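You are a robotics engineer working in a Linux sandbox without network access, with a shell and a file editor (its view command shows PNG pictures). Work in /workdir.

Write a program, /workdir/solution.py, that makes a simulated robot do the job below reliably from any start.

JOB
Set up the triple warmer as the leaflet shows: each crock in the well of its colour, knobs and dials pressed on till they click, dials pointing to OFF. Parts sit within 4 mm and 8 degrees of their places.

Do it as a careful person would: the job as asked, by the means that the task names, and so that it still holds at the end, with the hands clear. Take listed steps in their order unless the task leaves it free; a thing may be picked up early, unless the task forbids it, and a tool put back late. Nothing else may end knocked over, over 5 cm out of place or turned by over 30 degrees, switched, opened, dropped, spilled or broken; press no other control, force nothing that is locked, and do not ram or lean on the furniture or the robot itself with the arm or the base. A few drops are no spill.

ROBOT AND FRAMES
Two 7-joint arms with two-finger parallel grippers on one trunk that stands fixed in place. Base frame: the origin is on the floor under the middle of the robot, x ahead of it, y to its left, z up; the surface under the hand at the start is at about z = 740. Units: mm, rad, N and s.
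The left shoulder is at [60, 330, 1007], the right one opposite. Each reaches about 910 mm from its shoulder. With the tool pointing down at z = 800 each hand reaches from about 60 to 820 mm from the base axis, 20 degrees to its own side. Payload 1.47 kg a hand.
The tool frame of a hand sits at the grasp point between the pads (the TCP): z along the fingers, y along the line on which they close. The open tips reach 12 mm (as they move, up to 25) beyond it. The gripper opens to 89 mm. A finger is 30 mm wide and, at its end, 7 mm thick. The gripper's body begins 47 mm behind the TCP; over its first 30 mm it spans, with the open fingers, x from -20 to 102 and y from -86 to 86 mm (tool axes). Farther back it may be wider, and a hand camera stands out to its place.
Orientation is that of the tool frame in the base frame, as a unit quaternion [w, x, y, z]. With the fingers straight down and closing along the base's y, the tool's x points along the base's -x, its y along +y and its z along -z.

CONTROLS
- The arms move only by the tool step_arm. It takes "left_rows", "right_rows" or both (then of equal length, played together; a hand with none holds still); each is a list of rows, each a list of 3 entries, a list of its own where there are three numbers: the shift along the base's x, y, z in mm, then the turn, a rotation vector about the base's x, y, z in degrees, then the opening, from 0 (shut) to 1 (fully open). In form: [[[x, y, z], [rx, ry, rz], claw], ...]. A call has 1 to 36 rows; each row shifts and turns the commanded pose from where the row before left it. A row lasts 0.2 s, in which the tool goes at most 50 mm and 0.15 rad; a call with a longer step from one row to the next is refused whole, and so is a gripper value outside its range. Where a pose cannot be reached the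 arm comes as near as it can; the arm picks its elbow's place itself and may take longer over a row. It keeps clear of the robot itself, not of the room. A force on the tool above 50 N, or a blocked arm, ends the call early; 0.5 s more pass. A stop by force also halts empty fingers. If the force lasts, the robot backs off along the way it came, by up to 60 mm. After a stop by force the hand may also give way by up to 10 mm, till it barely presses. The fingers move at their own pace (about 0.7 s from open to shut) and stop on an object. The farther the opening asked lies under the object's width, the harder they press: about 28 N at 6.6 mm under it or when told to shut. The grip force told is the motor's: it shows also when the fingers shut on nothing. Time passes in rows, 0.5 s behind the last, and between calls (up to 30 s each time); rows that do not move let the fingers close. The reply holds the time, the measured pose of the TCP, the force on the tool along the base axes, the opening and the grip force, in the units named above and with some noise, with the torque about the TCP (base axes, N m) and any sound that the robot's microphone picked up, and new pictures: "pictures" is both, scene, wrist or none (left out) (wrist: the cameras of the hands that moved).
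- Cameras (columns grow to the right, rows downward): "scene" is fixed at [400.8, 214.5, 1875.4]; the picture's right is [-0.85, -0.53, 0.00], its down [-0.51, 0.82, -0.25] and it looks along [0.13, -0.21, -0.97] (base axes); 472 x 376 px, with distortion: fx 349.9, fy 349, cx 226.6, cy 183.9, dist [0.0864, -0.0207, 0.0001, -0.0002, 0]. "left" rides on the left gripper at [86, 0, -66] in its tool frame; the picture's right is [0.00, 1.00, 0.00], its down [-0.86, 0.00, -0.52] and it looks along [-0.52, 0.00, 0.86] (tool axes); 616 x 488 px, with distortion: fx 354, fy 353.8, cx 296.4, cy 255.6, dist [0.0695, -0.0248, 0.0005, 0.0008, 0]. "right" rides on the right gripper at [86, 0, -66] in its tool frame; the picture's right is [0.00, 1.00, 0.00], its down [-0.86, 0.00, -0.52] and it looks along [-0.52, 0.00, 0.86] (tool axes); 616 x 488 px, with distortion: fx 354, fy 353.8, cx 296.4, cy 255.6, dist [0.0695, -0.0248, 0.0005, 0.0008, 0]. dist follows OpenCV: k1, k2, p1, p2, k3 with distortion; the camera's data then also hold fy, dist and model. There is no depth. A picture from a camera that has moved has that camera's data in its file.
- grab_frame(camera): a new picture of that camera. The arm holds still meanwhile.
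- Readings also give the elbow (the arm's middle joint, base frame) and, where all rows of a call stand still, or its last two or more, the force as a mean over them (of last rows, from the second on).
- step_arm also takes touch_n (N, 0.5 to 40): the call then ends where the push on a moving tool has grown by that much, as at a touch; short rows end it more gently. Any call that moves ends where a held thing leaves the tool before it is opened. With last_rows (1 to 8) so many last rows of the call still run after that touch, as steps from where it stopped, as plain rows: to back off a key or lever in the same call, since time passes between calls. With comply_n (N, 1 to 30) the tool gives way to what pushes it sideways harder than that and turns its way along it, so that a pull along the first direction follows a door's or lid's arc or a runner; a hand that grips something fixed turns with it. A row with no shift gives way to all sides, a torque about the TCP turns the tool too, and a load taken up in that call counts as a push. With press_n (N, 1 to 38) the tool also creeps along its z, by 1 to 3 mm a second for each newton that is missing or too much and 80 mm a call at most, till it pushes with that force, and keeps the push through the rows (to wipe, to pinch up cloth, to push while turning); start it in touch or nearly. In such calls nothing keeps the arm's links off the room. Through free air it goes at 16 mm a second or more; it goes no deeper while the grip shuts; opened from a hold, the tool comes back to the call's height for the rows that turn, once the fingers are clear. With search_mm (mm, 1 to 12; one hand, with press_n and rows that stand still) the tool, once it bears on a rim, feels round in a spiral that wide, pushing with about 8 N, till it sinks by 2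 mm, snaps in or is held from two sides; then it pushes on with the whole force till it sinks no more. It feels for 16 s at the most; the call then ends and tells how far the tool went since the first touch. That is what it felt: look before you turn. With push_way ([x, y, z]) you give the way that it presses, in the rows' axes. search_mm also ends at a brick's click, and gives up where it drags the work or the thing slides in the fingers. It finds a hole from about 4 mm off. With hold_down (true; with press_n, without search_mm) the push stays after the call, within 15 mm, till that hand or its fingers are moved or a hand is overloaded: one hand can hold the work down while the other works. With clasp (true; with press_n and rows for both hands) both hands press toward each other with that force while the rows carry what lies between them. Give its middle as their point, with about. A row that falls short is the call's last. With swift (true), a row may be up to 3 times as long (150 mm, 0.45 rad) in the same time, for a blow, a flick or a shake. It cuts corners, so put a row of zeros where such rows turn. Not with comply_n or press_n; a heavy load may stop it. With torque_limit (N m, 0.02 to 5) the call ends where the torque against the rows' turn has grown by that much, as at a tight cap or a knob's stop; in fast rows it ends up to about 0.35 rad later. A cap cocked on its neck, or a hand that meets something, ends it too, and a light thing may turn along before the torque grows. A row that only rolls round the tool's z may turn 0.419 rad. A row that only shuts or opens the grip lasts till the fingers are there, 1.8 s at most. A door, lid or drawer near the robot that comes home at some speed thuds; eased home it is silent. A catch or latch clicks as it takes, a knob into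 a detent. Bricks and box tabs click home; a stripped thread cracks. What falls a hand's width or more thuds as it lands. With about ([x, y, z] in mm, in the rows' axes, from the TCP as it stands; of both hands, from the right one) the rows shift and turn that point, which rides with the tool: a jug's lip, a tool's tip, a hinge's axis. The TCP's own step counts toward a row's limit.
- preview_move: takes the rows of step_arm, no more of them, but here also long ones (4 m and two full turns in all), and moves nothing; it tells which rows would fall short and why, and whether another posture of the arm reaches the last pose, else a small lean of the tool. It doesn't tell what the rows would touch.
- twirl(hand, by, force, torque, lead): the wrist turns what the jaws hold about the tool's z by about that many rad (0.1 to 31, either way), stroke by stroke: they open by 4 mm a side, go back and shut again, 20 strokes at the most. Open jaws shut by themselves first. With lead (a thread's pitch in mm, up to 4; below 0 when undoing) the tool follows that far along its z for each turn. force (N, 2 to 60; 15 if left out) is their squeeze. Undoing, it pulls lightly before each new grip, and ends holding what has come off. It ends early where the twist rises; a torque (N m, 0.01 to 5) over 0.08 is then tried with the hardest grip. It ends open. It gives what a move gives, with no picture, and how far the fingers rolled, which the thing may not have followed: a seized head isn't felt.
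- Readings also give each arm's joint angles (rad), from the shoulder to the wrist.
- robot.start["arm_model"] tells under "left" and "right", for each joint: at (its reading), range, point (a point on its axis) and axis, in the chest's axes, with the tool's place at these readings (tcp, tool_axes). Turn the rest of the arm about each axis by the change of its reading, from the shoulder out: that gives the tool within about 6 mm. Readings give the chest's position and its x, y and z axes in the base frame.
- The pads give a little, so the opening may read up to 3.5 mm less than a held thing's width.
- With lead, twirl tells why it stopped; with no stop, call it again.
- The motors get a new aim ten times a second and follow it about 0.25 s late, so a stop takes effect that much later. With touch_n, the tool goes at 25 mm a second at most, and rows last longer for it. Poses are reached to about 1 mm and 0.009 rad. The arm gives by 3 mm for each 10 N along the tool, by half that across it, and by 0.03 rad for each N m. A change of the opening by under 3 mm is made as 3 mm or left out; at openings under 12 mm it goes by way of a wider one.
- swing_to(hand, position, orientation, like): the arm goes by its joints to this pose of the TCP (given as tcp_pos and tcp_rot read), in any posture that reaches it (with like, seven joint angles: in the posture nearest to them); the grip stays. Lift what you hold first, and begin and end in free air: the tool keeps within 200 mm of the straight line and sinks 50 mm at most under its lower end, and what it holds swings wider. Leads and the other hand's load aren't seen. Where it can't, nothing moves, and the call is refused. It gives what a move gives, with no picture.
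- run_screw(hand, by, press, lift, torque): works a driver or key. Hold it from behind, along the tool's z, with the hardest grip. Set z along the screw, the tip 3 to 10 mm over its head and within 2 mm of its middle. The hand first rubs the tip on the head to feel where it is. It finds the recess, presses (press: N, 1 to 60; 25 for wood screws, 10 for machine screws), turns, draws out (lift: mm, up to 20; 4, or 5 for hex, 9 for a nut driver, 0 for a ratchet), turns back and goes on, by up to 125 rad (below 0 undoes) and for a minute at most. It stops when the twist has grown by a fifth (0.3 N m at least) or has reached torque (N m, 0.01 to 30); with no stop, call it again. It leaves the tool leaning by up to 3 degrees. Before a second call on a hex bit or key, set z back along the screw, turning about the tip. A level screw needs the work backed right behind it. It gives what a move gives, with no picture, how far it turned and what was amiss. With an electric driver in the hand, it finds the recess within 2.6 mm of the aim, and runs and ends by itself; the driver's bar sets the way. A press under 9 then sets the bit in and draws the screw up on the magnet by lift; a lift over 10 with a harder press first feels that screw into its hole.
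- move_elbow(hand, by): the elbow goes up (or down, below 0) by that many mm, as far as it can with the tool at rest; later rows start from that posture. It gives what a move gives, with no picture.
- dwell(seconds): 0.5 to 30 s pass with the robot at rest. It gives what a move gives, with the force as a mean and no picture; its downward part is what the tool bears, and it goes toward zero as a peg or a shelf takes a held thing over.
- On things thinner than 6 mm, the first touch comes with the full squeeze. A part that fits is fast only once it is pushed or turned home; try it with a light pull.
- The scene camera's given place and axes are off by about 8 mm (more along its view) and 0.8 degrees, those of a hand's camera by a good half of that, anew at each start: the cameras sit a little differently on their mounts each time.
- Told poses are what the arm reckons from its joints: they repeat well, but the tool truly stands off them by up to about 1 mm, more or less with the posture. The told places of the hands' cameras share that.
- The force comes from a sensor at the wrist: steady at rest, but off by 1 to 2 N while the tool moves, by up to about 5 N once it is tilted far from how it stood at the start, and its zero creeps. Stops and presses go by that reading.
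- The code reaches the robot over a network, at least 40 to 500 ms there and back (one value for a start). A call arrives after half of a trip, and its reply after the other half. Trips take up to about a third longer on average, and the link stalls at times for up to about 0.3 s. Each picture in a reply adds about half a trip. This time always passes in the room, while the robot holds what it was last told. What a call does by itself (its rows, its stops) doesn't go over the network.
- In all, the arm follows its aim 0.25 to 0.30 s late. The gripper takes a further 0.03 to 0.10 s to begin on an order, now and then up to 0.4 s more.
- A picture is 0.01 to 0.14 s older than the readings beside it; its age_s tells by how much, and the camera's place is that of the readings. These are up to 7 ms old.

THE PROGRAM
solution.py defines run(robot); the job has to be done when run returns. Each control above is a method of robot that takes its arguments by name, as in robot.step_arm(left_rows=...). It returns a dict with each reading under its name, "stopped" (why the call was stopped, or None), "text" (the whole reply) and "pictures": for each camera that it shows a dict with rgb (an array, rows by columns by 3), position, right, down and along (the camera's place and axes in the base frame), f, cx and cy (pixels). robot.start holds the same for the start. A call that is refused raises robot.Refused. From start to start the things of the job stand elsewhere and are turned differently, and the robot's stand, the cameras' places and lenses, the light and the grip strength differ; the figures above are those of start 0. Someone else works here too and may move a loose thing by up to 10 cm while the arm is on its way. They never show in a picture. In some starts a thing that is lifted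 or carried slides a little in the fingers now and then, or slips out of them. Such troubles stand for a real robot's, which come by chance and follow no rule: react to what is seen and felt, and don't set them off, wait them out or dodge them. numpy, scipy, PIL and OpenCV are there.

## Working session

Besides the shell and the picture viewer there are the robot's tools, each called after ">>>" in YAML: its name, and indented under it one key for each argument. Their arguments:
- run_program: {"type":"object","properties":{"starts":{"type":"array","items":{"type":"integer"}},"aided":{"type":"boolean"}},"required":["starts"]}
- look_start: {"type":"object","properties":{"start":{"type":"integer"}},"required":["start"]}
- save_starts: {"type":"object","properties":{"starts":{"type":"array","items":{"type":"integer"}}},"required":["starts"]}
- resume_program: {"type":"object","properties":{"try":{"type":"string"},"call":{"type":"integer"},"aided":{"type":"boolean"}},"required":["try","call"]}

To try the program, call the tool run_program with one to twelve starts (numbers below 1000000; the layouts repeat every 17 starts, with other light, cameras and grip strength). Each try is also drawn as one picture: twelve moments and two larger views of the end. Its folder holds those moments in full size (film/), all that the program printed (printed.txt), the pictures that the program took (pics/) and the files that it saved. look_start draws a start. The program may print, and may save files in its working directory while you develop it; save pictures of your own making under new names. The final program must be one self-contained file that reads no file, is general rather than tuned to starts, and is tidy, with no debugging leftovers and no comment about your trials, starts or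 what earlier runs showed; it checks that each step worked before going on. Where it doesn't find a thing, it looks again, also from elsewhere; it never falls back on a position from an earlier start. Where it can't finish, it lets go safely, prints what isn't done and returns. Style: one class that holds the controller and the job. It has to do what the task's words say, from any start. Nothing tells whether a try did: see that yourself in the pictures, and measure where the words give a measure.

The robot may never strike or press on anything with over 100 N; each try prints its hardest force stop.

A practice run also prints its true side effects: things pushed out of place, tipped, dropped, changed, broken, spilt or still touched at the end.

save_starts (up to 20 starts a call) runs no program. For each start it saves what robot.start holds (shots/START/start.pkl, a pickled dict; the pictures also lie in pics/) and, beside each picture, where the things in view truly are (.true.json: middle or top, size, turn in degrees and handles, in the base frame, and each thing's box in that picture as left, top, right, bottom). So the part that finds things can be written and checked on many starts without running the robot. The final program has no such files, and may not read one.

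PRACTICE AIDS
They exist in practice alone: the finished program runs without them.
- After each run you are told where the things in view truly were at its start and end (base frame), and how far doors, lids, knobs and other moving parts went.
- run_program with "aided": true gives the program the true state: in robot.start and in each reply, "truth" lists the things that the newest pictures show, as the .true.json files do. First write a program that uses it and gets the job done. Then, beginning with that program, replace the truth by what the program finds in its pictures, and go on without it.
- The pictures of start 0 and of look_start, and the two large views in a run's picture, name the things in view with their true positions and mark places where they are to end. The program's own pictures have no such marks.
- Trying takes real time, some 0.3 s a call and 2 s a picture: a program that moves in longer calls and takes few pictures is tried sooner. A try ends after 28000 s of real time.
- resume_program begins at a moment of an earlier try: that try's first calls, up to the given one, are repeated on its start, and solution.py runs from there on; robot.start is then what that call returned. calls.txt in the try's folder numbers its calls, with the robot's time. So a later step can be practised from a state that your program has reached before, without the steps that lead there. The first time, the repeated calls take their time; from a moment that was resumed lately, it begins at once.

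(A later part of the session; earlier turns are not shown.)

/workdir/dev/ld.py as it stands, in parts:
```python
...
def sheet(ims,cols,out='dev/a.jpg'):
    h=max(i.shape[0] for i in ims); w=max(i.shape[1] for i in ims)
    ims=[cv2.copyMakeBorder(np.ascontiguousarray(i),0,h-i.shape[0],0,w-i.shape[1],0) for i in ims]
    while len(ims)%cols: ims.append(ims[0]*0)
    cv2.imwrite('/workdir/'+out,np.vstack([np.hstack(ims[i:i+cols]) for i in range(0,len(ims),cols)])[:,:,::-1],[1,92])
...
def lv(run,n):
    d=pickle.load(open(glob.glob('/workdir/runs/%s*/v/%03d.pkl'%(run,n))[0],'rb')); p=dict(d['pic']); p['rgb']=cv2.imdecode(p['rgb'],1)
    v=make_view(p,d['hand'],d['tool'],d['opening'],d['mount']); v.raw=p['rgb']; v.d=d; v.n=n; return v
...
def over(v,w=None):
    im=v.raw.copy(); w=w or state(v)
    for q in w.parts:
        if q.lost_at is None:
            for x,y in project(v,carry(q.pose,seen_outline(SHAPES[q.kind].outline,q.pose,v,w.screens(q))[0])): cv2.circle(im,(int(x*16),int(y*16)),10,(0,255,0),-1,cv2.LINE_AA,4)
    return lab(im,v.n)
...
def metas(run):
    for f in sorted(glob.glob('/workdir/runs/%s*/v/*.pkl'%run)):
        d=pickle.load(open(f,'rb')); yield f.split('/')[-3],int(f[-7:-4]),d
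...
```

```bash
cd /workdir; cat dev/tail.py dev/ld.py dev/res.sh dev/lg.sh dev/an.py dev/q13.py dev/ed.py; ls runs | tail -30
```

```text
# ---- development logging
import pickle, time, os, traceback
np.set_printoptions(suppress=True, linewidth=200, precision=1)
_L = open('log.txt', 'w'); _N = [0]
def _p(*a): print(*a, file=_L, flush=True)
def _f(x):
    if isinstance(x, np.ndarray) and x.shape == (4, 4): return '<%s t%.1f h%.0f>' % (' '.join('%.1f' % v for v in x[:3, 3]), min(tilt_of(x), 999), heading(x[:3, 0]))
    if isinstance(x, Record):
        if hasattr(x, 'entry'): return x.name
        if hasattr(x, 'pick'): return 'move(%s c%.1f lean%d w%.0f sp%d pick%s put%s)' % (x.hand, x.cost, x.grip.lean, x.grip.width, x.spare, _f(x.pick), _f(x.put))
        if hasattr(x, 'kind'): return x.kind + _f(x.pose) + (' s%.2f' % x.support if hasattr(x, 'support') else '')
        if hasattr(x, 'eye'): return 'view%d' % x.n
    if isinstance(x, (list, tuple)): return '[' + ' '.join(map(_f, x)) + ']'
    return str(x)[:80]
def _wrap(name, after=None):
    old = getattr(WarmerSetup, name)
    def new(self, *a, **k):
        t = time.process_time()
        try: r = old(self, *a, **k)
        except Setback as e: _p('!!', name, e); raise
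        _p('%.0f #%d' % (self.readings['time_s'], _N[0]), name, ' '.join(map(_f, a)), '->', _f(r) if r is not None else '', after(self) if after else '', 'cpu%.1f' % (time.process_time() - t))
        return r
    setattr(WarmerSetup, name, new)
for _n in 'register measure plan_seating plan_relay pick_up confirm check_seated press_home find_warmer set_down find_deck_again put_back gets_shut_in comb'.split(): _wrap(_n)
_sits = WarmerSetup.sits_in
def _si(self, seat, views):
    r = _sits(self, seat, views); part = seat.part
    _p('   sits_in', _f(views), r, untwist(inverse(self.seat_pose(seat)) @ part.pose), '%.2f' % support(SHAPES[part.kind].outline, part.pose, views, self.screens(part)))
    return r
WarmerSetup.sits_in = _si
def _held(s):
    p = POINT_DOWN @ s.load.pose
    return 'held %s lean %.1f roll %.1f spin %.1f' % (p[:3, 3].round(1), np.degrees(np.arctan2(p[0, 2], p[2, 2])), np.degrees(np.arcsin(p[1, 2])), heading(p[:3, 0]))
_wrap('see_load', _held)
_wrap('track_deck', lambda s: _f(s.deck) + ' %.2f' % heading(s.deck[:3, 0]))
_wrap('calibrate_camera', lambda s: _f(s.deck) + str({h: untwist(m).round(1) for h, m in s.mount.items() if m is not None}))
_cmd = WarmerSetup.command
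def _command(self, control, **k):
    try: r = _cmd(self, control, **k)
    except self.robot.Refused as e: _p('   REFUSED', control, str(e)[:200]); raise
    _N[0] += 1
    h = k.get('hand') or ('left' if 'left_rows' in k else 'right')
    heard = [l for l in r['text'].split('\n') if 'heard' in l]
    if control != 'grab_frame' and (r['stopped'] or heard or 'press_n' in k):
        _p('   #%d' % _N[0], control, {a: b for a, b in k.items() if a.endswith('_n') or a.endswith('_mm')}, _f(self.tool(h)), 'F', self.force(h), 'op', self.opening(h), (r['stopped'] or '')[:60], heard or '')
    return r
WarmerSetup.command = _command
_look = WarmerSetup.look; _V = [0]; os.makedirs('v', exist_ok=True)
def _lk(self, hand):
    v = _look(self, hand); v.n = _V[0]; _V[0] += 1; p = dict(self.readings['pictures'][hand])
    p['rgb'] = cv2.imencode('.jpg', p['rgb'], [1, 97, cv2.IMWRITE_JPEG_SAMPLING_FACTOR, cv2.IMWRITE_JPEG_SAMPLING_FACTOR_444])[1]
    pickle.dump(dict(pic=p, hand=hand, tool=v.tool, opening=v.opening, mount=self.mount[hand], deck=self.deck, call=_N[0], truth=self.readings.get('truth'),
                     parts=[(q.kind, q.pose, q.lost_at) for q in self.parts], floors=[f[0] for f in self.floors], fixtures=[f[0] for f in self.fixtures],
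                     load=self.load and (self.load.part.kind, self.load.pose, self.load.site)), open('v/%03d.pkl' % v.n, 'wb'))
    return v
WarmerSetup.look = _lk
_SOL = dict(mat=MAT_SOLID, board=BOARD_SOLID, holder=HOLDER_SOLID, leaf=LEAFLET_SOLID, wall=WALL_SOLID, sill=SILL_SOLID, table=TABLE[1])
_att = WarmerSetup.attempt; os.makedirs('s', exist_ok=True)
def _attempt(self, step, *a):
    d = {k: v for k, v in vars(self).items() if k not in ('robot', 'readings', 'lens')}
    for k in ('floors', 'fixtures', 'holders'): d[k] = [(p, n) for p, f in d[k] for n in _SOL if _SOL[n] is f]
    pickle.dump(d, open('s/%04d.pkl' % _N[0], 'wb'))
    return _att(self, step, *a)
WarmerSetup.attempt = _attempt
def _restore(self, d):
    for k in ('floors', 'fixtures', 'holders'): d[k] = [(p, _SOL[n]) for p, n in d[k]]
    vars(self).update(d)
_STATE = None
def _resumed(robot):
    w = WarmerSetup(robot); call, d = pickle.loads(_STATE); _restore(w, d); _N[0] = call
    for h in HANDS: w.look(h)
    w.survey = lambda: None; w.seats_all = w.seats
    if any(s.part for s in w.seats): w.fetch_out = lambda part: True
    inst = w.install; w.install = lambda seat: seat.done or inst(seat)
    return w
def _hook(w): w.run()
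def run(robot):
    try: _hook(_resumed(robot) if _STATE else WarmerSetup(robot))
    except Exception: traceback.print_exc(file=_L); _L.flush(); raise
    finally: _p('cpu', time.process_time())
import sys,pickle,glob,time
for f in sorted(glob.glob('/workdir/src/*.py')): exec(compile(open(f).read(),f,'exec'))
np.set_printoptions(suppress=True,linewidth=200,precision=2)
def load(f,tags=None,cal=True):
    d=pickle.load(open(f if f.endswith('.pkl') else '/workdir/runs/%s/survey.pkl'%f,'rb')); vs=[]
    for l in d['log']:
        if tags and l['tag'] not in tags: continue
        v=make_view(l['pic'],l['hand'],l['tool'],l['opening'],d['mount'][l['hand']] if cal else None); v.tag=l['tag']; v.truth=l.get('truth'); v.raw=l['pic']['rgb']; vs.append(v)
    return d,vs
def sheet(ims,cols,out='dev/a.jpg'):
    h=max(i.shape[0] for i in ims); w=max(i.shape[1] for i in ims)
    ims=[cv2.copyMakeBorder(np.ascontiguousarray(i),0,h-i.shape[0],0,w-i.shape[1],0) for i in ims]
    while len(ims)%cols: ims.append(ims[0]*0)
    cv2.imwrite('/workdir/'+out,np.vstack([np.hstack(ims[i:i+cols]) for i in range(0,len(ims),cols)])[:,:,::-1],[1,92])
def truth_pose(t):
    k=t['name'].split()[-1]; S=SHAPES[k]
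    return shift(*t['centre'])@turn('z',t['yaw']+90*(k=='rest'))@shift(z=-S.height/2)
def crop(v,pose,S,n=260,curves=None,screens=(),gamma=.7,size=None):
    m=spot(pose,z=S.height/2); c=project(v,m); h=(size or np.hypot(S.height/2,S.radius)*1.15)*354/np.linalg.norm(v.eye[:3,3]-m)+4
    M=np.array([[-2*h/n,0,c[0]+h],[0,-2*h/n,c[1]+h]]); raw=getattr(v,'raw',None)
    im=np.uint8(255*(cv2.warpAffine(raw if raw is not None else np.uint8(v.rgb),M,(n,n),flags=cv2.INTER_CUBIC|cv2.WARP_INVERSE_MAP)/255.)**gamma)
    p=project(v,carry(pose,seen_outline(S.outline,pose,v,screens)[0])); p=(c+h-p)*n/2/h
    for x,y in p: cv2.circle(im,(int(x*16),int(y*16)),12,(0,255,0),-1,cv2.LINE_AA,4)
    return im
def lv(run,n):
    d=pickle.load(open(glob.glob('/workdir/runs/%s*/v/%03d.pkl'%(run,n))[0],'rb')); p=dict(d['pic']); p['rgb']=cv2.imdecode(p['rgb'],1)
    v=make_view(p,d['hand'],d['tool'],d['opening'],d['mount']); v.raw=p['rgb']; v.d=d; v.n=n; return v
def lab(im,t):
    im=np.ascontiguousarray(im).copy(); cv2.putText(im,str(t),(4,16),0,.55,(255,255,0),2); return im
def fake(n=1):
    s=pickle.load(open('/workdir/shots/%d/start.pkl'%n,'rb')); return WarmerSetup(Record(start=s,Refused=RuntimeError))
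def state(v):
    w=fake(); d=v.d; w.deck=d['deck']; w.parts=[Record(kind=k,pose=p,lost_at=l,colour=None,places=[],setbacks=0) for k,p,l in d['parts']]
    fl=d['floors']; w.floors=[TABLE]+[(p,BOARD_SOLID if abs(spot(inverse(w.deck)@p)[1])<150 else MAT_SOLID) for p in fl[1:]]
    if len(d['fixtures'])==3: w.fixtures=list(zip(d['fixtures'],(WALL_SOLID,SILL_SOLID,LEAFLET_SOLID)))
    w.lens[v.hand]=v; w.mount[v.hand]=d['mount']
    return w
def over(v,w=None):
    im=v.raw.copy(); w=w or state(v)
    for q in w.parts:
        if q.lost_at is None:
            for x,y in project(v,carry(q.pose,seen_outline(SHAPES[q.kind].outline,q.pose,v,w.screens(q))[0])): cv2.circle(im,(int(x*16),int(y*16)),10,(0,255,0),-1,cv2.LINE_AA,4)
    return lab(im,v.n)
def truth_of(v,kind,near):
    ts=[t for t in v.d['truth'] if t['name'].split()[-1]==kind]
    return min(ts,key=lambda t:np.linalg.norm(np.array(t['centre'])-near),default=None)
def with_load(v):
    w=state(v); k,p,s=v.d['load']; part=min([q for q in w.parts if q.kind==k],key=lambda q:0 if v.d.get('held') is None else q is not w.parts[v.d['held']])
    if v.d.get('held') is None: part=Record(kind=k,pose=v.tool@p,lost_at=None); w.parts=[q for q in w.parts if q.kind!=k or np.linalg.norm(spot(q.pose)-spot(part.pose))>45]+[part]
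    w.load=Record(part=part,pose=p.copy(),site=s,hand=v.hand,taken=p.copy()); return w
def metas(run):
    for f in sorted(glob.glob('/workdir/runs/%s*/v/*.pkl'%run)):
        d=pickle.load(open(f,'rb')); yield f.split('/')[-3],int(f[-7:-4]),d
def restore(run,call):
    w=fake(); d=pickle.load(open(glob.glob('runs/%s*/s/%04d.pkl'%(run,call))[0],'rb'))
    S=dict(mat=MAT_SOLID, board=BOARD_SOLID, holder=HOLDER_SOLID, leaf=LEAFLET_SOLID, wall=WALL_SOLID, sill=SILL_SOLID, table=TABLE[1])
    for k in ('floors','fixtures','holders'): d[k]=[(p,S[n]) for p,n in d[k]]
    vars(w).update(d); return w
# sh dev/res.sh 018_start6 CALL [extra.py] : build a solution that resumes from the state saved at that call
cd /workdir; sh build.sh; python - "$1" "$2" <<'P'
import sys,pickle,glob
f=glob.glob('/workdir/runs/%s*/s/%04d.pkl'%(sys.argv[1],int(sys.argv[2])))[0]
open('/workdir/solution.py','a').write('\n_STATE = %r\n'%pickle.dumps((int(sys.argv[2]),pickle.load(open(f,'rb'))),2))
P
[ -z "$3" ] || cat $3 >> solution.py
# condensed log: sh dev/lg.sh 014_start2
grep -v "#[0-9]* track_deck\|register\|#[0-9]* confirm \|#[0-9]* pick_up \|gets_shut_in.*False\|press_n\|#[0-9]* check_seated\|#[0-9]* press_home\|calibrate\|find_warmer" /workdir/runs/$1*/log.txt | sed 's/ cpu0\.[0-9]//; s/stopped in row \([0-9]*\).*hand): the force on the tool ch[a-z ]*/stop\1/; s/step_arm //; s/{.touch_n.: \([0-9]\)}/T\1/; s/^[0-9]* #/#/' | cut -c1-${2:-200} | awk '/ T4 /{c++; if(c>2) next} !/ T4 /{if(c>2) print "   ..."c" taps"; c=0} {print}'
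# anomalies of runs: python dev/an.py 018
import sys,glob,re
for f in sorted(glob.glob('/workdir/runs/%s*/log.txt'%sys.argv[1])):
    out=[]; taps=0; name=''; presses=[]
    for l in open(f):
        m=re.match(r'\d+ #(\d+) plan_seating (\w+)<.*?> (.*?) -> (move\(\w+ c(\S+))?',l)
        if m:
            if taps>1: out.append('%s:%dtaps'%(name,taps))
            taps=0; name='#%s %s'%(m[1],m[3].replace(' ','-'))
            if m[5] and float(m[5])>4: out.append('%s:cost%s'%(name,m[5]))
        if "'touch_n': 4}" in l: taps+=1
        m=re.match(r'\d+ #(\d+) plan_relay (\w+)<\S+ \S+ \S+ t(\d+).*?> -> (move\(\w+ c(\S+))?',l)
        if m: out.append('#%s relay(%s t%s c%s)'%(m[1],m[2],m[3],m[5]))
        if l.startswith('!!'): out.append('!'+l[3:].strip())
        if 'REFUSED' in l: out.append('REFUSED')
        if 'thud' in l: out.append('THUD'+l.split()[0])
        if 'Traceback' in l: out.append('CRASH')
        m=re.match(r'\d+ #(\d+) check_seated (.*?) -> False',l)
        if m: out.append('#%s BAD(%s)'%(m[1],m[2]))
        m=re.match(r'\d+ #(\d+) comb (\w+)',l)
        if m: out.append('#%s comb(%s)'%(m[1],m[2]))
        if re.search(r'stopped.*(blocked|above|exceed)',l): out.append('STOP'+l.split()[0])
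        if l.startswith('cpu'): out.append('cpu%d'%float(l.split()[1]))
    if taps>1: out.append('%s:%dtaps'%(name,taps))
    print(f.split('/')[-2],'; '.join(out)[:int(sys.argv[2]) if len(sys.argv)>2 else 900])
exec(open('dev/ld.py').read())
import sys
run=sys.argv[1]; c0=int(sys.argv[2]); kind=sys.argv[3]; near=np.array(eval(sys.argv[4]))
ims=[]
for r,n,d in metas(run):
    if d['call']>=c0 and len(ims)<int(sys.argv[5]):
        v=lv(run,n); w=state(v); q=min([q for q in w.parts if q.kind==kind],key=lambda q:np.linalg.norm(spot(q.pose)-near))
        ims.append(lab(crop(v,q.pose,SHAPES[kind],330,screens=w.screens(q),size=int(sys.argv[6])),'%d #%d'%(n,d['call'])))
sheet(ims,3)
class F:
    def __init__(s,f): s.f='/workdir/'+f; s.s=open(s.f).read()
    def __enter__(s): return s
    def __exit__(s,t,*a):
        if t is None: open(s.f,'w').write(s.s)
    def rep(s,a,b):
        assert s.s.count(a)==1,(s.s.count(a),a)
        s.s=s.s.replace(a,b)
    def between(s,a,b,new):
        assert s.s.count(a)==1,(s.s.count(a),a)
        i=s.s.index(a); j=s.s.index(b,i); s.s=s.s[:i]+new+s.s[j:]
010_start3
010_start5
010_start6
010_start7
010_start8
011_start1
012_start1
013_start1
014_start2
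014_start3
014_start4
014_start5
015_start3
016_start6
016_start7
016_start8
016_start9
017_start9
018_start10
018_start11
018_start6
018_start8
019_start17
019_start19
019_start20
019_start21
019_start29
019_start30
019_start31
019_start32
```

```bash
cd /workdir; python dev/an.py 019 700; python dev/an.py 018 400; ls runs/019_start29; sh dev/lg.sh 019_start29 170 | grep -n -B4 -A8 "slipped" | cut -c1-200 | head -90
```

```text
019_start17 !calibrate_camera the left arm found no way; cpu1
019_start19 !measure the crock isn't where it was; #112 comb(rest); !measure the rest isn't where it was; #149 comb(rest); #181 comb(rest); !measure the rest isn't where it was; #193 comb(rest); #225 comb(rest); !measure the rest isn't where it was; #237 comb(rest); #269 comb(rest); !confirm the rest has moved; !pick_up the rest has moved; !confirm the rest has moved; !pick_up the rest has moved; !confirm the rest has moved; !pick_up the rest has moved; !measure the rest isn't where it was; #306 comb(rest); #341 comb(rest); #373 comb(rest); !measure the rest isn't where it was; #385 comb(rest); #419 comb(rest); !measure the rest isn't where it was; #429 comb(rest); #461 comb(rest); !measure the rest isn
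019_start20 cpu1
019_start21 #65 relay(knob t0 c2.8); !measure the crock isn't where it was; #91 comb(crock); #259 red-dial:2taps; !pick_up the crock slipped out of the fingers; THUD#395; #476 red-knob:4taps; cpu124
019_start29 REFUSED; REFUSED; REFUSED; #173 cream-dial:5taps; #282 cream-crock:cost5.2; !pick_up the lid slipped out of the fingers; !pick_up the lid slipped out of the fingers; #471 cream-knob:6taps; cpu51
019_start30 #73 relay(dial t0 c2.6); !measure the rest isn't where it was; #104 green-rest:2taps; !measure the rest isn't where it was; #168 comb(rest); !confirm the rest has moved; !pick_up the rest has moved; !measure the rest isn't where it was; #189 comb(rest); !measure the rest isn't where it was; #201 comb(rest); #236 comb(rest); !measure the rest isn't where it was; #248 comb(rest); #282 comb(rest); !measure the rest isn't where it was; #295 comb(rest); !measure the rest isn't where it was; !measure the rest isn't where it was; #316 comb(rest); !measure the rest isn't where it was; #328 comb(rest); #360 comb(rest); !measure the rest isn't where it was; #372 comb(rest); #406 comb(rest); !measure t
019_start31 #68 relay(dial t0 c2.3); !measure the left arm found no way; #136 red-rest:2taps; #240 red-dial:2taps; #421 red-knob:5taps; #475 relay(knob t80 c2.4); #531 relay(knob t75 cNone); #539 relay(knob t76 cNone); #548 relay(knob t76 cNone); #556 relay(knob t76 cNone); #565 relay(knob t76 cNone); #573 relay(knob t76 cNone); #582 relay(knob t75 cNone); #591 relay(knob t76 cNone); #600 relay(knob t76 cNone); #609 relay(knob t75 cNone); #618 relay(knob t76 cNone); #627 relay(knob t76 cNone); #636 relay(knob t75 cNone); #645 relay(knob t76 cNone); #654 relay(knob t76 cNone); #663 relay(knob t76 cNone); cpu79
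019_start32 !measure the crock isn't where it was; #71 comb(crock); !measure the rest isn't where it was; #129 comb(rest); !measure the rest isn't where it was; #164 comb(rest); !measure the rest isn't where it was; #172 comb(rest); !measure the rest isn't where it was; !measure the rest isn't where it was; #194 comb(rest); !measure the rest isn't where it was; #205 comb(rest); #237 comb(rest); !measure the rest isn't where it was; #248 comb(rest); #280 comb(rest); #312 comb(rest); !measure the rest isn't where it was; #328 relay(rest t160 cNone); !measure the crock isn't where it was; !measure the rest isn't where it was; #348 comb(rest); #380 comb(rest); #386 relay(rest t159 cNone); !measure the rest 
018_start10 #86 cream-rest:2taps; #141 relay(dial t31 c1.7); #192 cream-dial:2taps; #441 BAD(red knob); #448 BAD(red knob); #455 BAD(red knob); #462 BAD(red knob); #469 BAD(red knob); #476 BAD(red knob); #483 BAD(red knob); #490 BAD(red knob); #497 BAD(red knob); #504 BAD(red knob); #511 BAD(red knob); #518 BAD(red knob); #525 BAD(red knob); #532 BAD(red knob); #572 green-knob:2taps; #613 relay(cup t91 c3.1);
018_start11 #67 relay(dial t0 c1.0); #194 cream-dial:6taps; #424 relay(knob t76 c2.4); #445 red-knob:2taps; cpu49
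018_start6 #65 green-rest:6taps; #154 relay(dial t38 c1.4); #247 relay(dial t0 cNone); #251 relay(crock t0 c0.4); #272 red-dial:2taps; #557 relay(cup t91 c5.3); REFUSED; REFUSED; REFUSED; !set_down the right arm found no way; #580 relay(cup t91 c5.2); REFUSED; REFUSED; REFUSED; !set_down the right arm found no way; #601 relay(cup t91 c5.2); REFUSED; REFUSED; REFUSED; !set_down the right arm found no way; #62
018_start8 #162 red-rest:2taps; !confirm the lid has moved; !pick_up the lid has moved; !measure the lid isn't where it was; #463 red-knob:2taps; cpu68
calls.txt
film
film.png
log.txt
pics
printed.txt
s
solution.py
v
76-   sits_in [view98] True [  0.9  -0.2   0.   -0.    0.  -75.3] 0.59
77-#355 measure lid<760.1 -406.6 749.1 t3.7 h0> ->  
78-#355 plan_seating lid<760.1 -406.6 749.1 t3.7 h0> cream lid -> move(right c1.2 lean20 w13 sp14 pick<756.3 -404.6 790.5 t163.1 h-46> put<714.7 38.5 870.7 t160.0 h31>) 
79-   #362 {} <756.9 -404.5 850.4 t162.8 h-46> F [ 0.6 -0.3  0. ] op 0.0 stopped in row 5 (right hand): the held thing left the tool; 
80:!! pick_up the lid slipped out of the fingers
81-#370 measure lid<527.7 -386.9 749.0 t0.0 h-0> ->  
82-#370 plan_seating lid<527.7 -386.9 749.0 t0.0 h-0> cream lid -> move(right c1.3 lean20 w13 sp14 pick<526.0 -393.1 790.1 t160.0 h75> put<714.7 38.5 870.7 t160.0 h31>) 
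83-   #377 {} <526.0 -392.8 848.8 t160.6 h75> F [-0.2 -0.3  0.4] op 0.0 stopped in row 5 (right hand): the held thing left the tool; 
84:!! pick_up the lid slipped out of the fingers
85-#387 measure lid<760.2 -407.7 749.5 t3.7 h0> ->  
86-#387 plan_seating lid<760.2 -407.7 749.5 t3.7 h0> cream lid -> move(right c1.2 lean20 w13 sp14 pick<756.6 -405.7 790.9 t163.2 h-45> put<714.7 38.5 870.7 t160.0 h31>) 
87-#397 see_load view113 ->  held [ -7.3  -0.1 -41.3] lean 17.4 roll 0.2 spin 46.6
88-#399 see_load view114 ->  held [ -7.2   0.  -41.5] lean 17.4 roll 0.3 spin 46.6
89-   #402 T4 <714.9 39.7 871.2 t162.7 h30> F [ 0.1 -0.2  0.5] op 12.7 stop6
90-   sits_in [view115] True [-0.1  0.3  0.   0.  -0.  60.5] 0.64
91-#410 measure lid<526.7 -386.8 749.6 t0.0 h-0> ->  
92-#410 plan_seating lid<526.7 -386.8 749.6 t0.0 h-0> green lid -> move(right c1.0 lean10 w13 sp14 pick<526.7 -383.6 791.5 t170.0 h-90> put<714.2 -78.9 871.7 t170.0 h15>) 
```

```bash
cd /workdir; for s in 19 21 29 30 31 32; do echo == $s; grep -n "slipped\|left the tool\|thud" runs/019_start$s/log.txt | cut -c1-220; done; echo; sh dev/lg.sh 019_start30 190 | grep -n "lid" | grep -v see_load | cut -c1-210 | head -50
```

```text
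== 19
54:   #106 swing_to {} <521.6 -16.7 915.7 t170.2 h-0> F [ 1.2 -2.6 -1. ] op 0.0 stopped (right hand): the held thing left the tool; the comm 
== 21
175:   #352 step_arm {} <605.0 421.0 921.9 t179.3 h-0> F [0.  0.1 0.1] op 0.0 stopped in row 8 (left hand): the held thing left the tool;  
176:!! pick_up the crock slipped out of the fingers
194:   #395 swing_to {} <614.9 -174.0 1133.9 t139.7 h-65> F [-0.3  0.1  1.6] op 0.0 stopped (left hand): the held thing left the tool; the comma ['heard: thud']
== 29
199:   #362 step_arm {} <756.9 -404.5 850.4 t162.8 h-46> F [ 0.6 -0.3  0. ] op 0.0 stopped in row 5 (right hand): the held thing left the tool; 
200:!! pick_up the lid slipped out of the fingers
205:   #377 step_arm {} <526.0 -392.8 848.8 t160.6 h75> F [-0.2 -0.3  0.4] op 0.0 stopped in row 5 (right hand): the held thing left the tool; 
206:!! pick_up the lid slipped out of the fingers
== 30
253:   #828 swing_to {} <518.6 -7.6 933.4 t179.8 h76> F [-0.2 -0.7 -0.1] op 0.0 stopped (right hand): the held thing left the tool; the comm 
254:   #829 swing_to {} <518.7 -7.8 933.3 t179.8 h76> F [-0.2 -0.7 -0.1] op 0.0 stopped (right hand): the held thing left the tool; the comm 
608:   #1402 step_arm {} <469.0 -525.7 831.1 t170.1 h-45> F [0.5 0.2 0.1] op 0.0 stopped in row 5 (right hand): the held thing left the tool; 
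609:!! pick_up the lid slipped out of the fingers
887:   #1806 swing_to {} <514.7 -1.7 1127.3 t140.5 h118> F [0.2 0.1 0.3] op 0.0 stopped (right hand): the held thing left the tool; the comm ['heard: thud, thud']
888:!! set_down the lid slipped out of the fingers
== 31
== 32

111:#795 measure lid<328.7 -389.4 750.3 t0.0 h-0> ->  
112:#795 plan_seating lid<328.7 -389.4 750.3 t0.0 h-0> red lid -> move(right c0.9 lean-20 w13 sp14 pick<334.8 -391.0 791.4 t160.0 h-15> put<512.3 115.5 870.9 t159.9 h151>) 
117:#819 measure lid<650.9 -454.6 746.3 t7.2 h0> ->  
118:#819 plan_seating lid<650.9 -454.6 746.3 t7.2 h0> cream lid -> move(right c0.6 lean0 w13 sp14 pick<656.2 -455.0 788.2 t172.8 h-15> put<518.9 -8.3 872.9 t179.9 h76>) 
121:#833 comb lid<651.4 -454.9 746.4 t7.5 h0> [view319 view320] [518.6  -7.6 933.4] [101 101] ->   cpu46.2
122:#866 comb lid<651.4 -454.9 746.4 t7.5 h0> [view333 view334 view335] [505.7  -8.4 808.7] [151 226] ->   cpu160.4
123:#901 comb lid<651.4 -454.9 746.4 t7.5 h0> [view348 view349 view350 view351] [505.7  -8.4 808.7] [151 226] ->   cpu203.5
124:#905 measure lid<463.9 -519.5 745.3 t6.4 h-0> ->  
125:#905 plan_seating lid<463.9 -519.5 745.3 t6.4 h-0> cream lid -> move(right c0.6 lean0 w13 sp14 pick<463.9 -524.2 787.3 t173.6 h45> put<518.9 -8.3 872.9 t179.9 h76>) 
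179:!! set_down something lies where the lid was to go
182:#988 measure lid<463.3 -521.9 740.2 t0.0 h-0> ->  
183:#988 plan_seating lid<463.3 -521.9 740.2 t0.0 h-0> cream lid -> move(right c0.6 lean-10 w13 sp14 pick<465.6 -524.2 782.2 t170.0 h-45> put<521.7 -6.7 872.3 t170.1 h16>) 
230:#1069 measure lid<463.2 -521.8 740.3 t0.0 h-0> ->  
231:#1069 plan_seating lid<463.2 -521.8 740.3 t0.0 h-0> cream lid -> move(right c0.6 lean-10 w13 sp14 pick<465.5 -524.1 782.3 t170.0 h-45> put<520.1 -7.1 872.2 t170.1 h31>) 
278:#1150 measure lid<463.8 -521.5 740.5 t0.0 h-0> ->  
279:#1150 plan_seating lid<463.8 -521.5 740.5 t0.0 h-0> cream lid -> move(right c0.6 lean-10 w13 sp14 pick<466.1 -523.8 782.4 t170.0 h-45> put<517.0 -5.2 871.6 t170.1 h91>) 
324:!! set_down something lies where the lid was to go
327:#1233 measure lid<464.2 -522.1 740.1 t0.0 h-0> ->  
328:#1233 plan_seating lid<464.2 -522.1 740.1 t0.0 h-0> cream lid -> move(right c0.6 lean-10 w13 sp14 pick<466.5 -524.4 782.1 t170.0 h-45> put<515.7 -3.7 872.3 t170.0 h136>) 
375:#1314 measure lid<464.8 -522.1 740.2 t0.0 h-0> ->  
376:#1314 plan_seating lid<464.8 -522.1 740.2 t0.0 h-0> cream lid -> move(right c0.6 lean-10 w13 sp14 pick<467.1 -524.4 782.2 t170.0 h-45> put<516.2 -4.1 872.6 t170.1 h135>) 
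423:#1395 measure lid<466.1 -522.6 740.3 t0.0 h0> ->  
424:#1395 plan_seating lid<466.1 -522.6 740.3 t0.0 h0> cream lid -> move(right c0.6 lean-10 w13 sp14 pick<468.4 -524.9 782.3 t170.0 h-45> put<515.8 -3.9 872.5 t170.0 h136>) 
426:!! pick_up the lid slipped out of the fingers
427:#1412 measure lid<466.6 -525.0 740.3 t0.0 h-0> ->  
428:#1412 plan_seating lid<466.6 -525.0 740.3 t0.0 h-0> cream lid -> move(right c0.6 lean-10 w13 sp14 pick<468.9 -527.3 782.2 t170.0 h-45> put<515.8 -3.9 872.5 t170.0 h136>) 
475:#1493 measure lid<467.3 -525.0 740.2 t0.0 h0> ->  
476:#1493 plan_seating lid<467.3 -525.0 740.2 t0.0 h0> cream lid -> move(right c0.6 lean-10 w13 sp14 pick<469.6 -527.3 782.2 t170.0 h-45> put<520.6 -8.8 872.4 t170.1 h-60>) 
523:#1574 measure lid<467.0 -525.5 740.5 t0.0 h0> ->  
524:#1574 plan_seating lid<467.0 -525.5 740.5 t0.0 h0> cream lid -> move(right c0.6 lean-10 w13 sp14 pick<469.3 -527.8 782.4 t170.0 h-45> put<516.8 -3.8 872.2 t170.1 h136>) 
571:#1655 measure lid<466.8 -525.2 740.3 t0.0 h-0> ->  
572:#1655 plan_seating lid<466.8 -525.2 740.3 t0.0 h-0> cream lid -> move(right c0.6 lean-10 w13 sp14 pick<469.1 -527.5 782.2 t170.0 h-45> put<516.5 -3.4 872.6 t170.1 h136>) 
619:#1736 measure lid<467.0 -525.2 740.4 t0.0 h-0> ->  
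620:#1736 plan_seating lid<467.0 -525.2 740.4 t0.0 h-0> cream lid -> move(right c0.6 lean-10 w13 sp14 pick<469.3 -527.5 782.3 t170.0 h-45> put<516.7 -3.6 872.5 t170.0 h136>) 
664:!! set_down the lid slipped out of the fingers
666:#1812 comb lid<487.8 -45.6 843.0 t140.8 h-160> [view467 view468 view469] [ 514.7   -1.7 1127.3] [101 101] ->   cpu63.6
667:!! measure the lid isn't where it was
668:#1824 comb lid<487.8 -45.6 843.0 t140.8 h-160> [view473 view474 view475] [496.2 -42.8 832.1] [101 101] ->   cpu61.4
669:#1856 comb lid<487.8 -45.6 843.0 t140.8 h-160> [view488 view489 view490] [506.8  -8.2 807.3] [151 226] ->   cpu148.7
670:#1888 comb lid<487.8 -45.6 843.0 t140.8 h-160> [view503 view504 view505] [506.8  -8.2 807.3] [151 226] ->   cpu191.0
```

```bash
cd /workdir; grep -l "slipped\|left the tool" runs/*/log.txt runs/*/printed.txt 2>/dev/null; tail -12 runs/019_start29/printed.txt; sed -n 355,380p runs/019_start29/calls.txt | cut -c1-250
```

```text
runs/014_start4/log.txt
runs/019_start19/log.txt
runs/019_start21/log.txt
runs/019_start29/log.txt
runs/019_start30/log.txt
runs/014_start4/printed.txt
runs/019_start19/printed.txt
runs/019_start21/printed.txt
runs/019_start29/printed.txt
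runs/019_start30/printed.txt
Setback: the lid slipped out of the fingers
Setback: the lid slipped out of the fingers
The warmer is set up.
355 556.4 s grab_frame
356 558.4 s swing_to
357 559.4 s step_arm
358 559.4 s grab_frame
359 560.5 s step_arm
360 563.2 s step_arm
361 564.2 s step_arm
362 565.8 s step_arm
363 567.7 s swing_to
364 567.8 s grab_frame
365 569.1 s swing_to
366 569.1 s grab_frame
367 570.8 s swing_to
368 570.9 s grab_frame
369 573.3 s swing_to
370 573.4 s grab_frame
371 577.8 s swing_to
372 578.8 s step_arm
373 579.0 s grab_frame
374 579.9 s step_arm
375 582.4 s step_arm
376 583.4 s step_arm
377 584.9 s step_arm
378 586.7 s swing_to
379 586.7 s grab_frame
380 588.8 s swing_to
```

```bash
cd /workdir; sed -n 40,62p runs/019_start19/log.txt | cut -c1-200; cat > dev/q14.py <<'E'
exec(open('dev/ld.py').read())
import sys
run=sys.argv[1]; c0=int(sys.argv[2]); cnt=int(sys.argv[3]); ims=[]
for r,n,d in metas(run):
    if d['call']>=c0 and len(ims)<cnt: ims.append(over(lv(run,n)))
sheet(ims,2)
E
python dev/q14.py 019_start19 106 4
```

```text
151 #79 confirm rest<434.2 -103.1 748.9 t0.0 h0> view32 ->   cpu0.0
159 #83 pick_up rest<434.2 -103.1 748.9 t0.0 h0> move(right c0.2 lean0 w54 sp14 pick<434.2 -103.2 829.8 t180.0 h0> put<685.7 -177.5 868.4 t180.0 h0>) ->   cpu0.1
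161 #85 see_load view33 ->  held [  1.8   0.3 -82.3] lean 0.3 roll -0.0 spin -0.3 cpu0.0
161 #85 track_deck view33 ->  <604.1 -58.2 808.1 t0.0 h0> 0.22 cpu0.0
164 #87 see_load view34 ->  held [  0.3   0.1 -84.9] lean 0.3 roll 0.1 spin -0.1 cpu0.0
164 #87 track_deck view34 ->  <604.1 -57.9 808.0 t0.0 h0> 0.26 cpu0.0
   #90 step_arm {'touch_n': 4} <684.8 -177.4 871.6 t179.8 h0> F [-0.7 -0.4  0.2] op 54.1 stopped in row 12 (right hand): the force on the tool change 
172 #93 track_deck view35 ->  <604.1 -58.1 808.0 t0.0 h0> 0.25 cpu0.0
   sits_in [view35] True [ 0.   0.3 -0.2 -0.2  0.3 -0.2] 0.61
172 #93 check_seated green rest -> True  cpu0.1
178 #98 measure rest<434.6 -18.0 749.1 t0.0 h-180> ->   cpu0.3
178 #98 plan_seating rest<434.6 -18.0 749.1 t0.0 h-180> cream rest -> move(right c0.3 lean10 w54 sp14 pick<433.0 -18.0 829.7 t170.0 h0> put<683.5 -57.7 868.7 t170.0 h0>)  cpu0.2
182 #101 confirm rest<433.9 -18.1 749.0 t0.1 h-180> view38 ->   cpu0.0
190 #105 pick_up rest<433.9 -18.1 749.0 t0.1 h-180> move(right c0.3 lean10 w54 sp14 pick<433.0 -18.0 829.7 t170.0 h0> put<683.5 -57.7 868.7 t170.0 h0>) ->   cpu0.1
   #106 swing_to {} <521.6 -16.7 915.7 t170.2 h-0> F [ 1.2 -2.6 -1. ] op 0.0 stopped (right hand): the held thing left the tool; the comm 
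198 #112 register rest<496.7 -135.8 824.9 t166.0 h0> s0.41 ->   cpu0.0
198 #112 comb rest<496.7 -135.8 824.9 t166.0 h0> [view39 view40 view41] [521.6 -16.7 915.7] [101 101] ->   cpu27.2
235 #117 measure rest<434.0 66.2 749.9 t0.0 h-0> ->   cpu0.3
235 #117 plan_seating rest<434.0 66.2 749.9 t0.0 h-0> cream rest -> move(right c0.2 lean10 w54 sp14 pick<432.5 66.2 830.6 t170.0 h-0> put<683.5 -57.7 868.7 t170.0 h0>)  cpu0.2
242 #121 confirm rest<434.4 66.5 749.9 t0.1 h-0> view44 ->   cpu0.0
250 #125 pick_up rest<434.4 66.5 749.9 t0.1 h-0> move(right c0.2 lean10 w54 sp14 pick<432.5 66.2 830.6 t170.0 h-0> put<683.5 -57.7 868.7 t170.0 h0>) ->   cpu0.1
255 #128 see_load view45 ->  held [-14.4   0.6 -80.4] lean 12.1 roll -0.2 spin -0.2 cpu0.0
255 #128 track_deck view45 ->  <604.4 -58.4 808.0 t0.0 h0> 0.25 cpu0.0
```

View /workdir/dev/a.jpg

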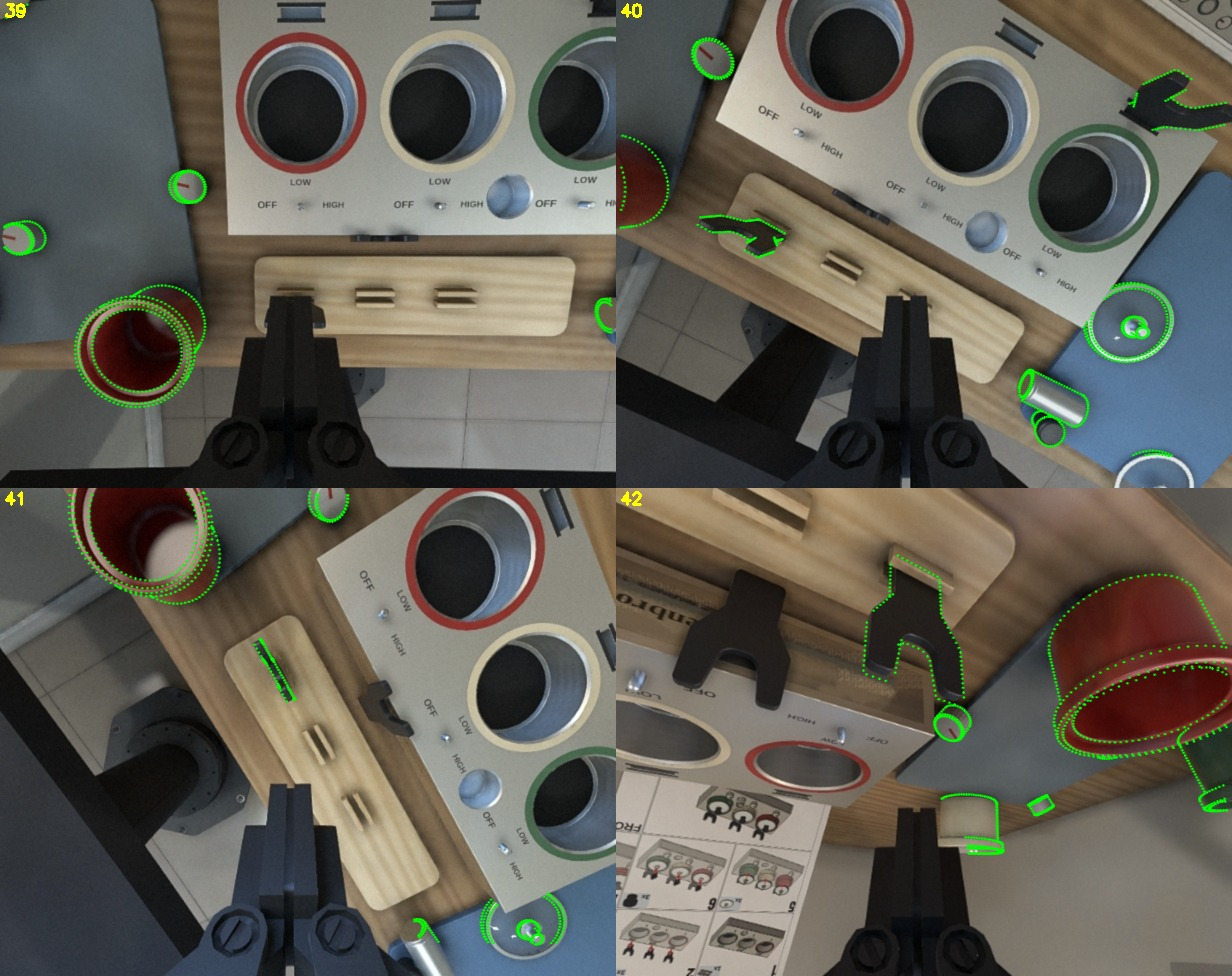

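```bash
cd /workdir; cat > dev/q15.py <<'E'
exec(open('dev/ld.py').read())
v=lv('019_start19',42)
for t in v.d['truth']: print(t)
E
python dev/q15.py | cut -c1-330; sed -n 186,200p runs/019_start21/log.txt | cut -c1-220; cat runs/019_start21/printed.txt
```

```text
{'name': 'triple warmer', 'centre': [605.0, -58.0, 780.0], 'size': [370.0, 190.0, 80.0], 'yaw': -90.0, 'tilt': 0, 'foot_top_z': [740.0, 820.0]}
{'name': 'small red crock', 'centre': [405.0, 210.0, 787.0], 'size': [102.0, 102.0, 75.0], 'yaw': -66.0, 'tilt': 0, 'foot_top_z': [750.0, 825.0]}
{'name': 'small lid', 'centre': [383.0, -455.0, 764.0], 'size': [89.0, 89.0, 28.0], 'yaw': 147.0, 'tilt': 0, 'foot_top_z': [750.0, 778.0]}
{'name': 'lid rest', 'centre': [435.0, 67.0, 792.0], 'size': [54.0, 6.0, 85.0], 'yaw': -90.0, 'tilt': 0, 'foot_top_z': [750.0, 835.0]}
{'name': 'small cream crock', 'centre': [747.0, 342.0, 783.0], 'size': [102.0, 102.0, 75.0], 'yaw': 12.0, 'tilt': 9, 'foot_top_z': [738.0, 829.0]}
{'name': 'small lid', 'centre': [534.0, -316.0, 764.0], 'size': [89.0, 89.0, 28.0], 'yaw': 84.0, 'tilt': 0, 'foot_top_z': [750.0, 778.0]}
{'name': 'lid rest', 'centre': [503.0, -12.0, 782.0], 'size': [54.0, 6.0, 85.0], 'yaw': -90.0, 'tilt': 9, 'foot_top_z': [740.0, 825.0]}
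{'name': 'small green crock', 'centre': [428.0, 431.0, 783.0], 'size': [102.0, 102.0, 75.0], 'yaw': 10.0, 'tilt': 9, 'foot_top_z': [738.0, 829.0]}
{'name': 'small lid', 'centre': [627.0, -545.0, 760.0], 'size': [89.0, 89.0, 28.0], 'yaw': 123.0, 'tilt': 8, 'foot_top_z': [737.0, 782.0]}
{'name': 'lid rest', 'centre': [687.0, -177.0, 830.0], 'size': [54.0, 6.0, 85.0], 'yaw': -90.0, 'tilt': 0, 'foot_top_z': [788.0, 873.0]}
{'name': 'spoon cup', 'centre': [422.0, -283.0, 766.0], 'size': [34.0, 34.0, 62.0], 'yaw': -180.0, 'tilt': 90, 'foot_top_z': [746.0, 787.0]}
{'name': 'lid knob', 'centre': [391.0, -301.0, 763.0], 'size': [30.0, 30.0, 27.0], 'yaw': 91.0, 'tilt': 0, 'foot_top_z': [750.0, 777.0]}
{'name': 'grey dial', 'centre': [500.0, 341.0, 759.0], 'size': [31.0, 31.0, 18.0], 'yaw': -104.0, 'tilt': 0, 'foot_top_z': [750.0, 768.0]}
{'name': 'lid knob', 'centre': [752.0, -436.0, 753.0], 'size': [30.0, 30.0, 27.0], 'yaw': -101.0, 'tilt': 0, 'foot_top_z': [740.0, 767.0]}
{'name': 'grey dial', 'centre': [678.0, 433.0, 756.0], 'size': [31.0, 31.0, 18.0], 'yaw': 51.0, 'tilt': 32, 'foot_top_z': [737.0, 775.0]}
{'name': 'lid knob', 'centre': [701.0, -353.0, 763.0], 'size': [30.0, 30.0, 27.0], 'yaw': 176.0, 'tilt': 0, 'foot_top_z': [750.0, 777.0]}
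   #377 step_arm {'touch_n': 4} <655.7 255.9 843.3 t178.2 h15> F [-0.2  0.1 -2.2] op 13.5 stopped in row 23 (left hand): the force on the tool changed 
735 #380 track_deck view113 ->  <655.6 92.9 809.6 t0.0 h0> 0.24 cpu0.0
   sits_in [view113] True [-0.1  0.4  0.   0.  -0.  15.6] 0.86
735 #380 check_seated red crock -> True  cpu0.1
746 #386 measure lid<615.2 -174.7 749.7 t0.0 h-0> ->   cpu0.3
746 #386 plan_seating lid<615.2 -174.7 749.7 t0.0 h-0> red lid -> move(left c1.1 lean20 w13 sp14 pick<612.0 -169.2 790.8 t160.0 h-60> put<664.9 207.8 872.7 t160.0 h61>)  cpu0.2
754 #390 confirm lid<614.6 -174.6 749.8 t0.2 h-0> view116 ->   cpu0.0
761 #394 pick_up lid<614.6 -174.6 749.8 t0.2 h-0> move(left c1.1 lean20 w13 sp14 pick<612.0 -169.2 790.8 t160.0 h-60> put<664.9 207.8 872.7 t160.0 h61>) ->   cpu0.1
   #395 swing_to {} <614.9 -174.0 1133.9 t139.7 h-65> F [-0.3  0.1  1.6] op 0.0 stopped (left hand): the held thing left the tool; the comma ['heard: thud']
777 #402 register lid<657.9 -198.1 749.5 t1.3 h-0> s0.75 ->   cpu0.0
786 #406 measure lid<745.5 -284.7 749.6 t0.0 h0> ->   cpu0.3
786 #406 plan_seating lid<745.5 -284.7 749.6 t0.0 h0> red lid -> move(right c2.6 lean30 w13 sp14 pick<743.3 -288.4 794.6 t150.0 h60> put<665.0 210.3 876.5 t150.0 h46>)  cpu0.1
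790 #409 confirm lid<745.5 -284.5 749.7 t0.1 h0> view122 ->   cpu0.0
798 #413 pick_up lid<745.5 -284.5 749.7 t0.1 h0> move(right c2.6 lean30 w13 sp14 pick<743.3 -288.4 794.6 t150.0 h60> put<665.0 210.3 876.5 t150.0 h46>) ->   cpu0.1
805 #416 see_load view123 ->  held [-18.4   1.2 -41. ] lean 31.8 roll -0.9 spin -64.2 cpu0.0
Setback: the crock isn't where it was
Setback: the crock slipped out of the fingers
Setback: the lid slipped out of the fingers
The warmer is set up.
```

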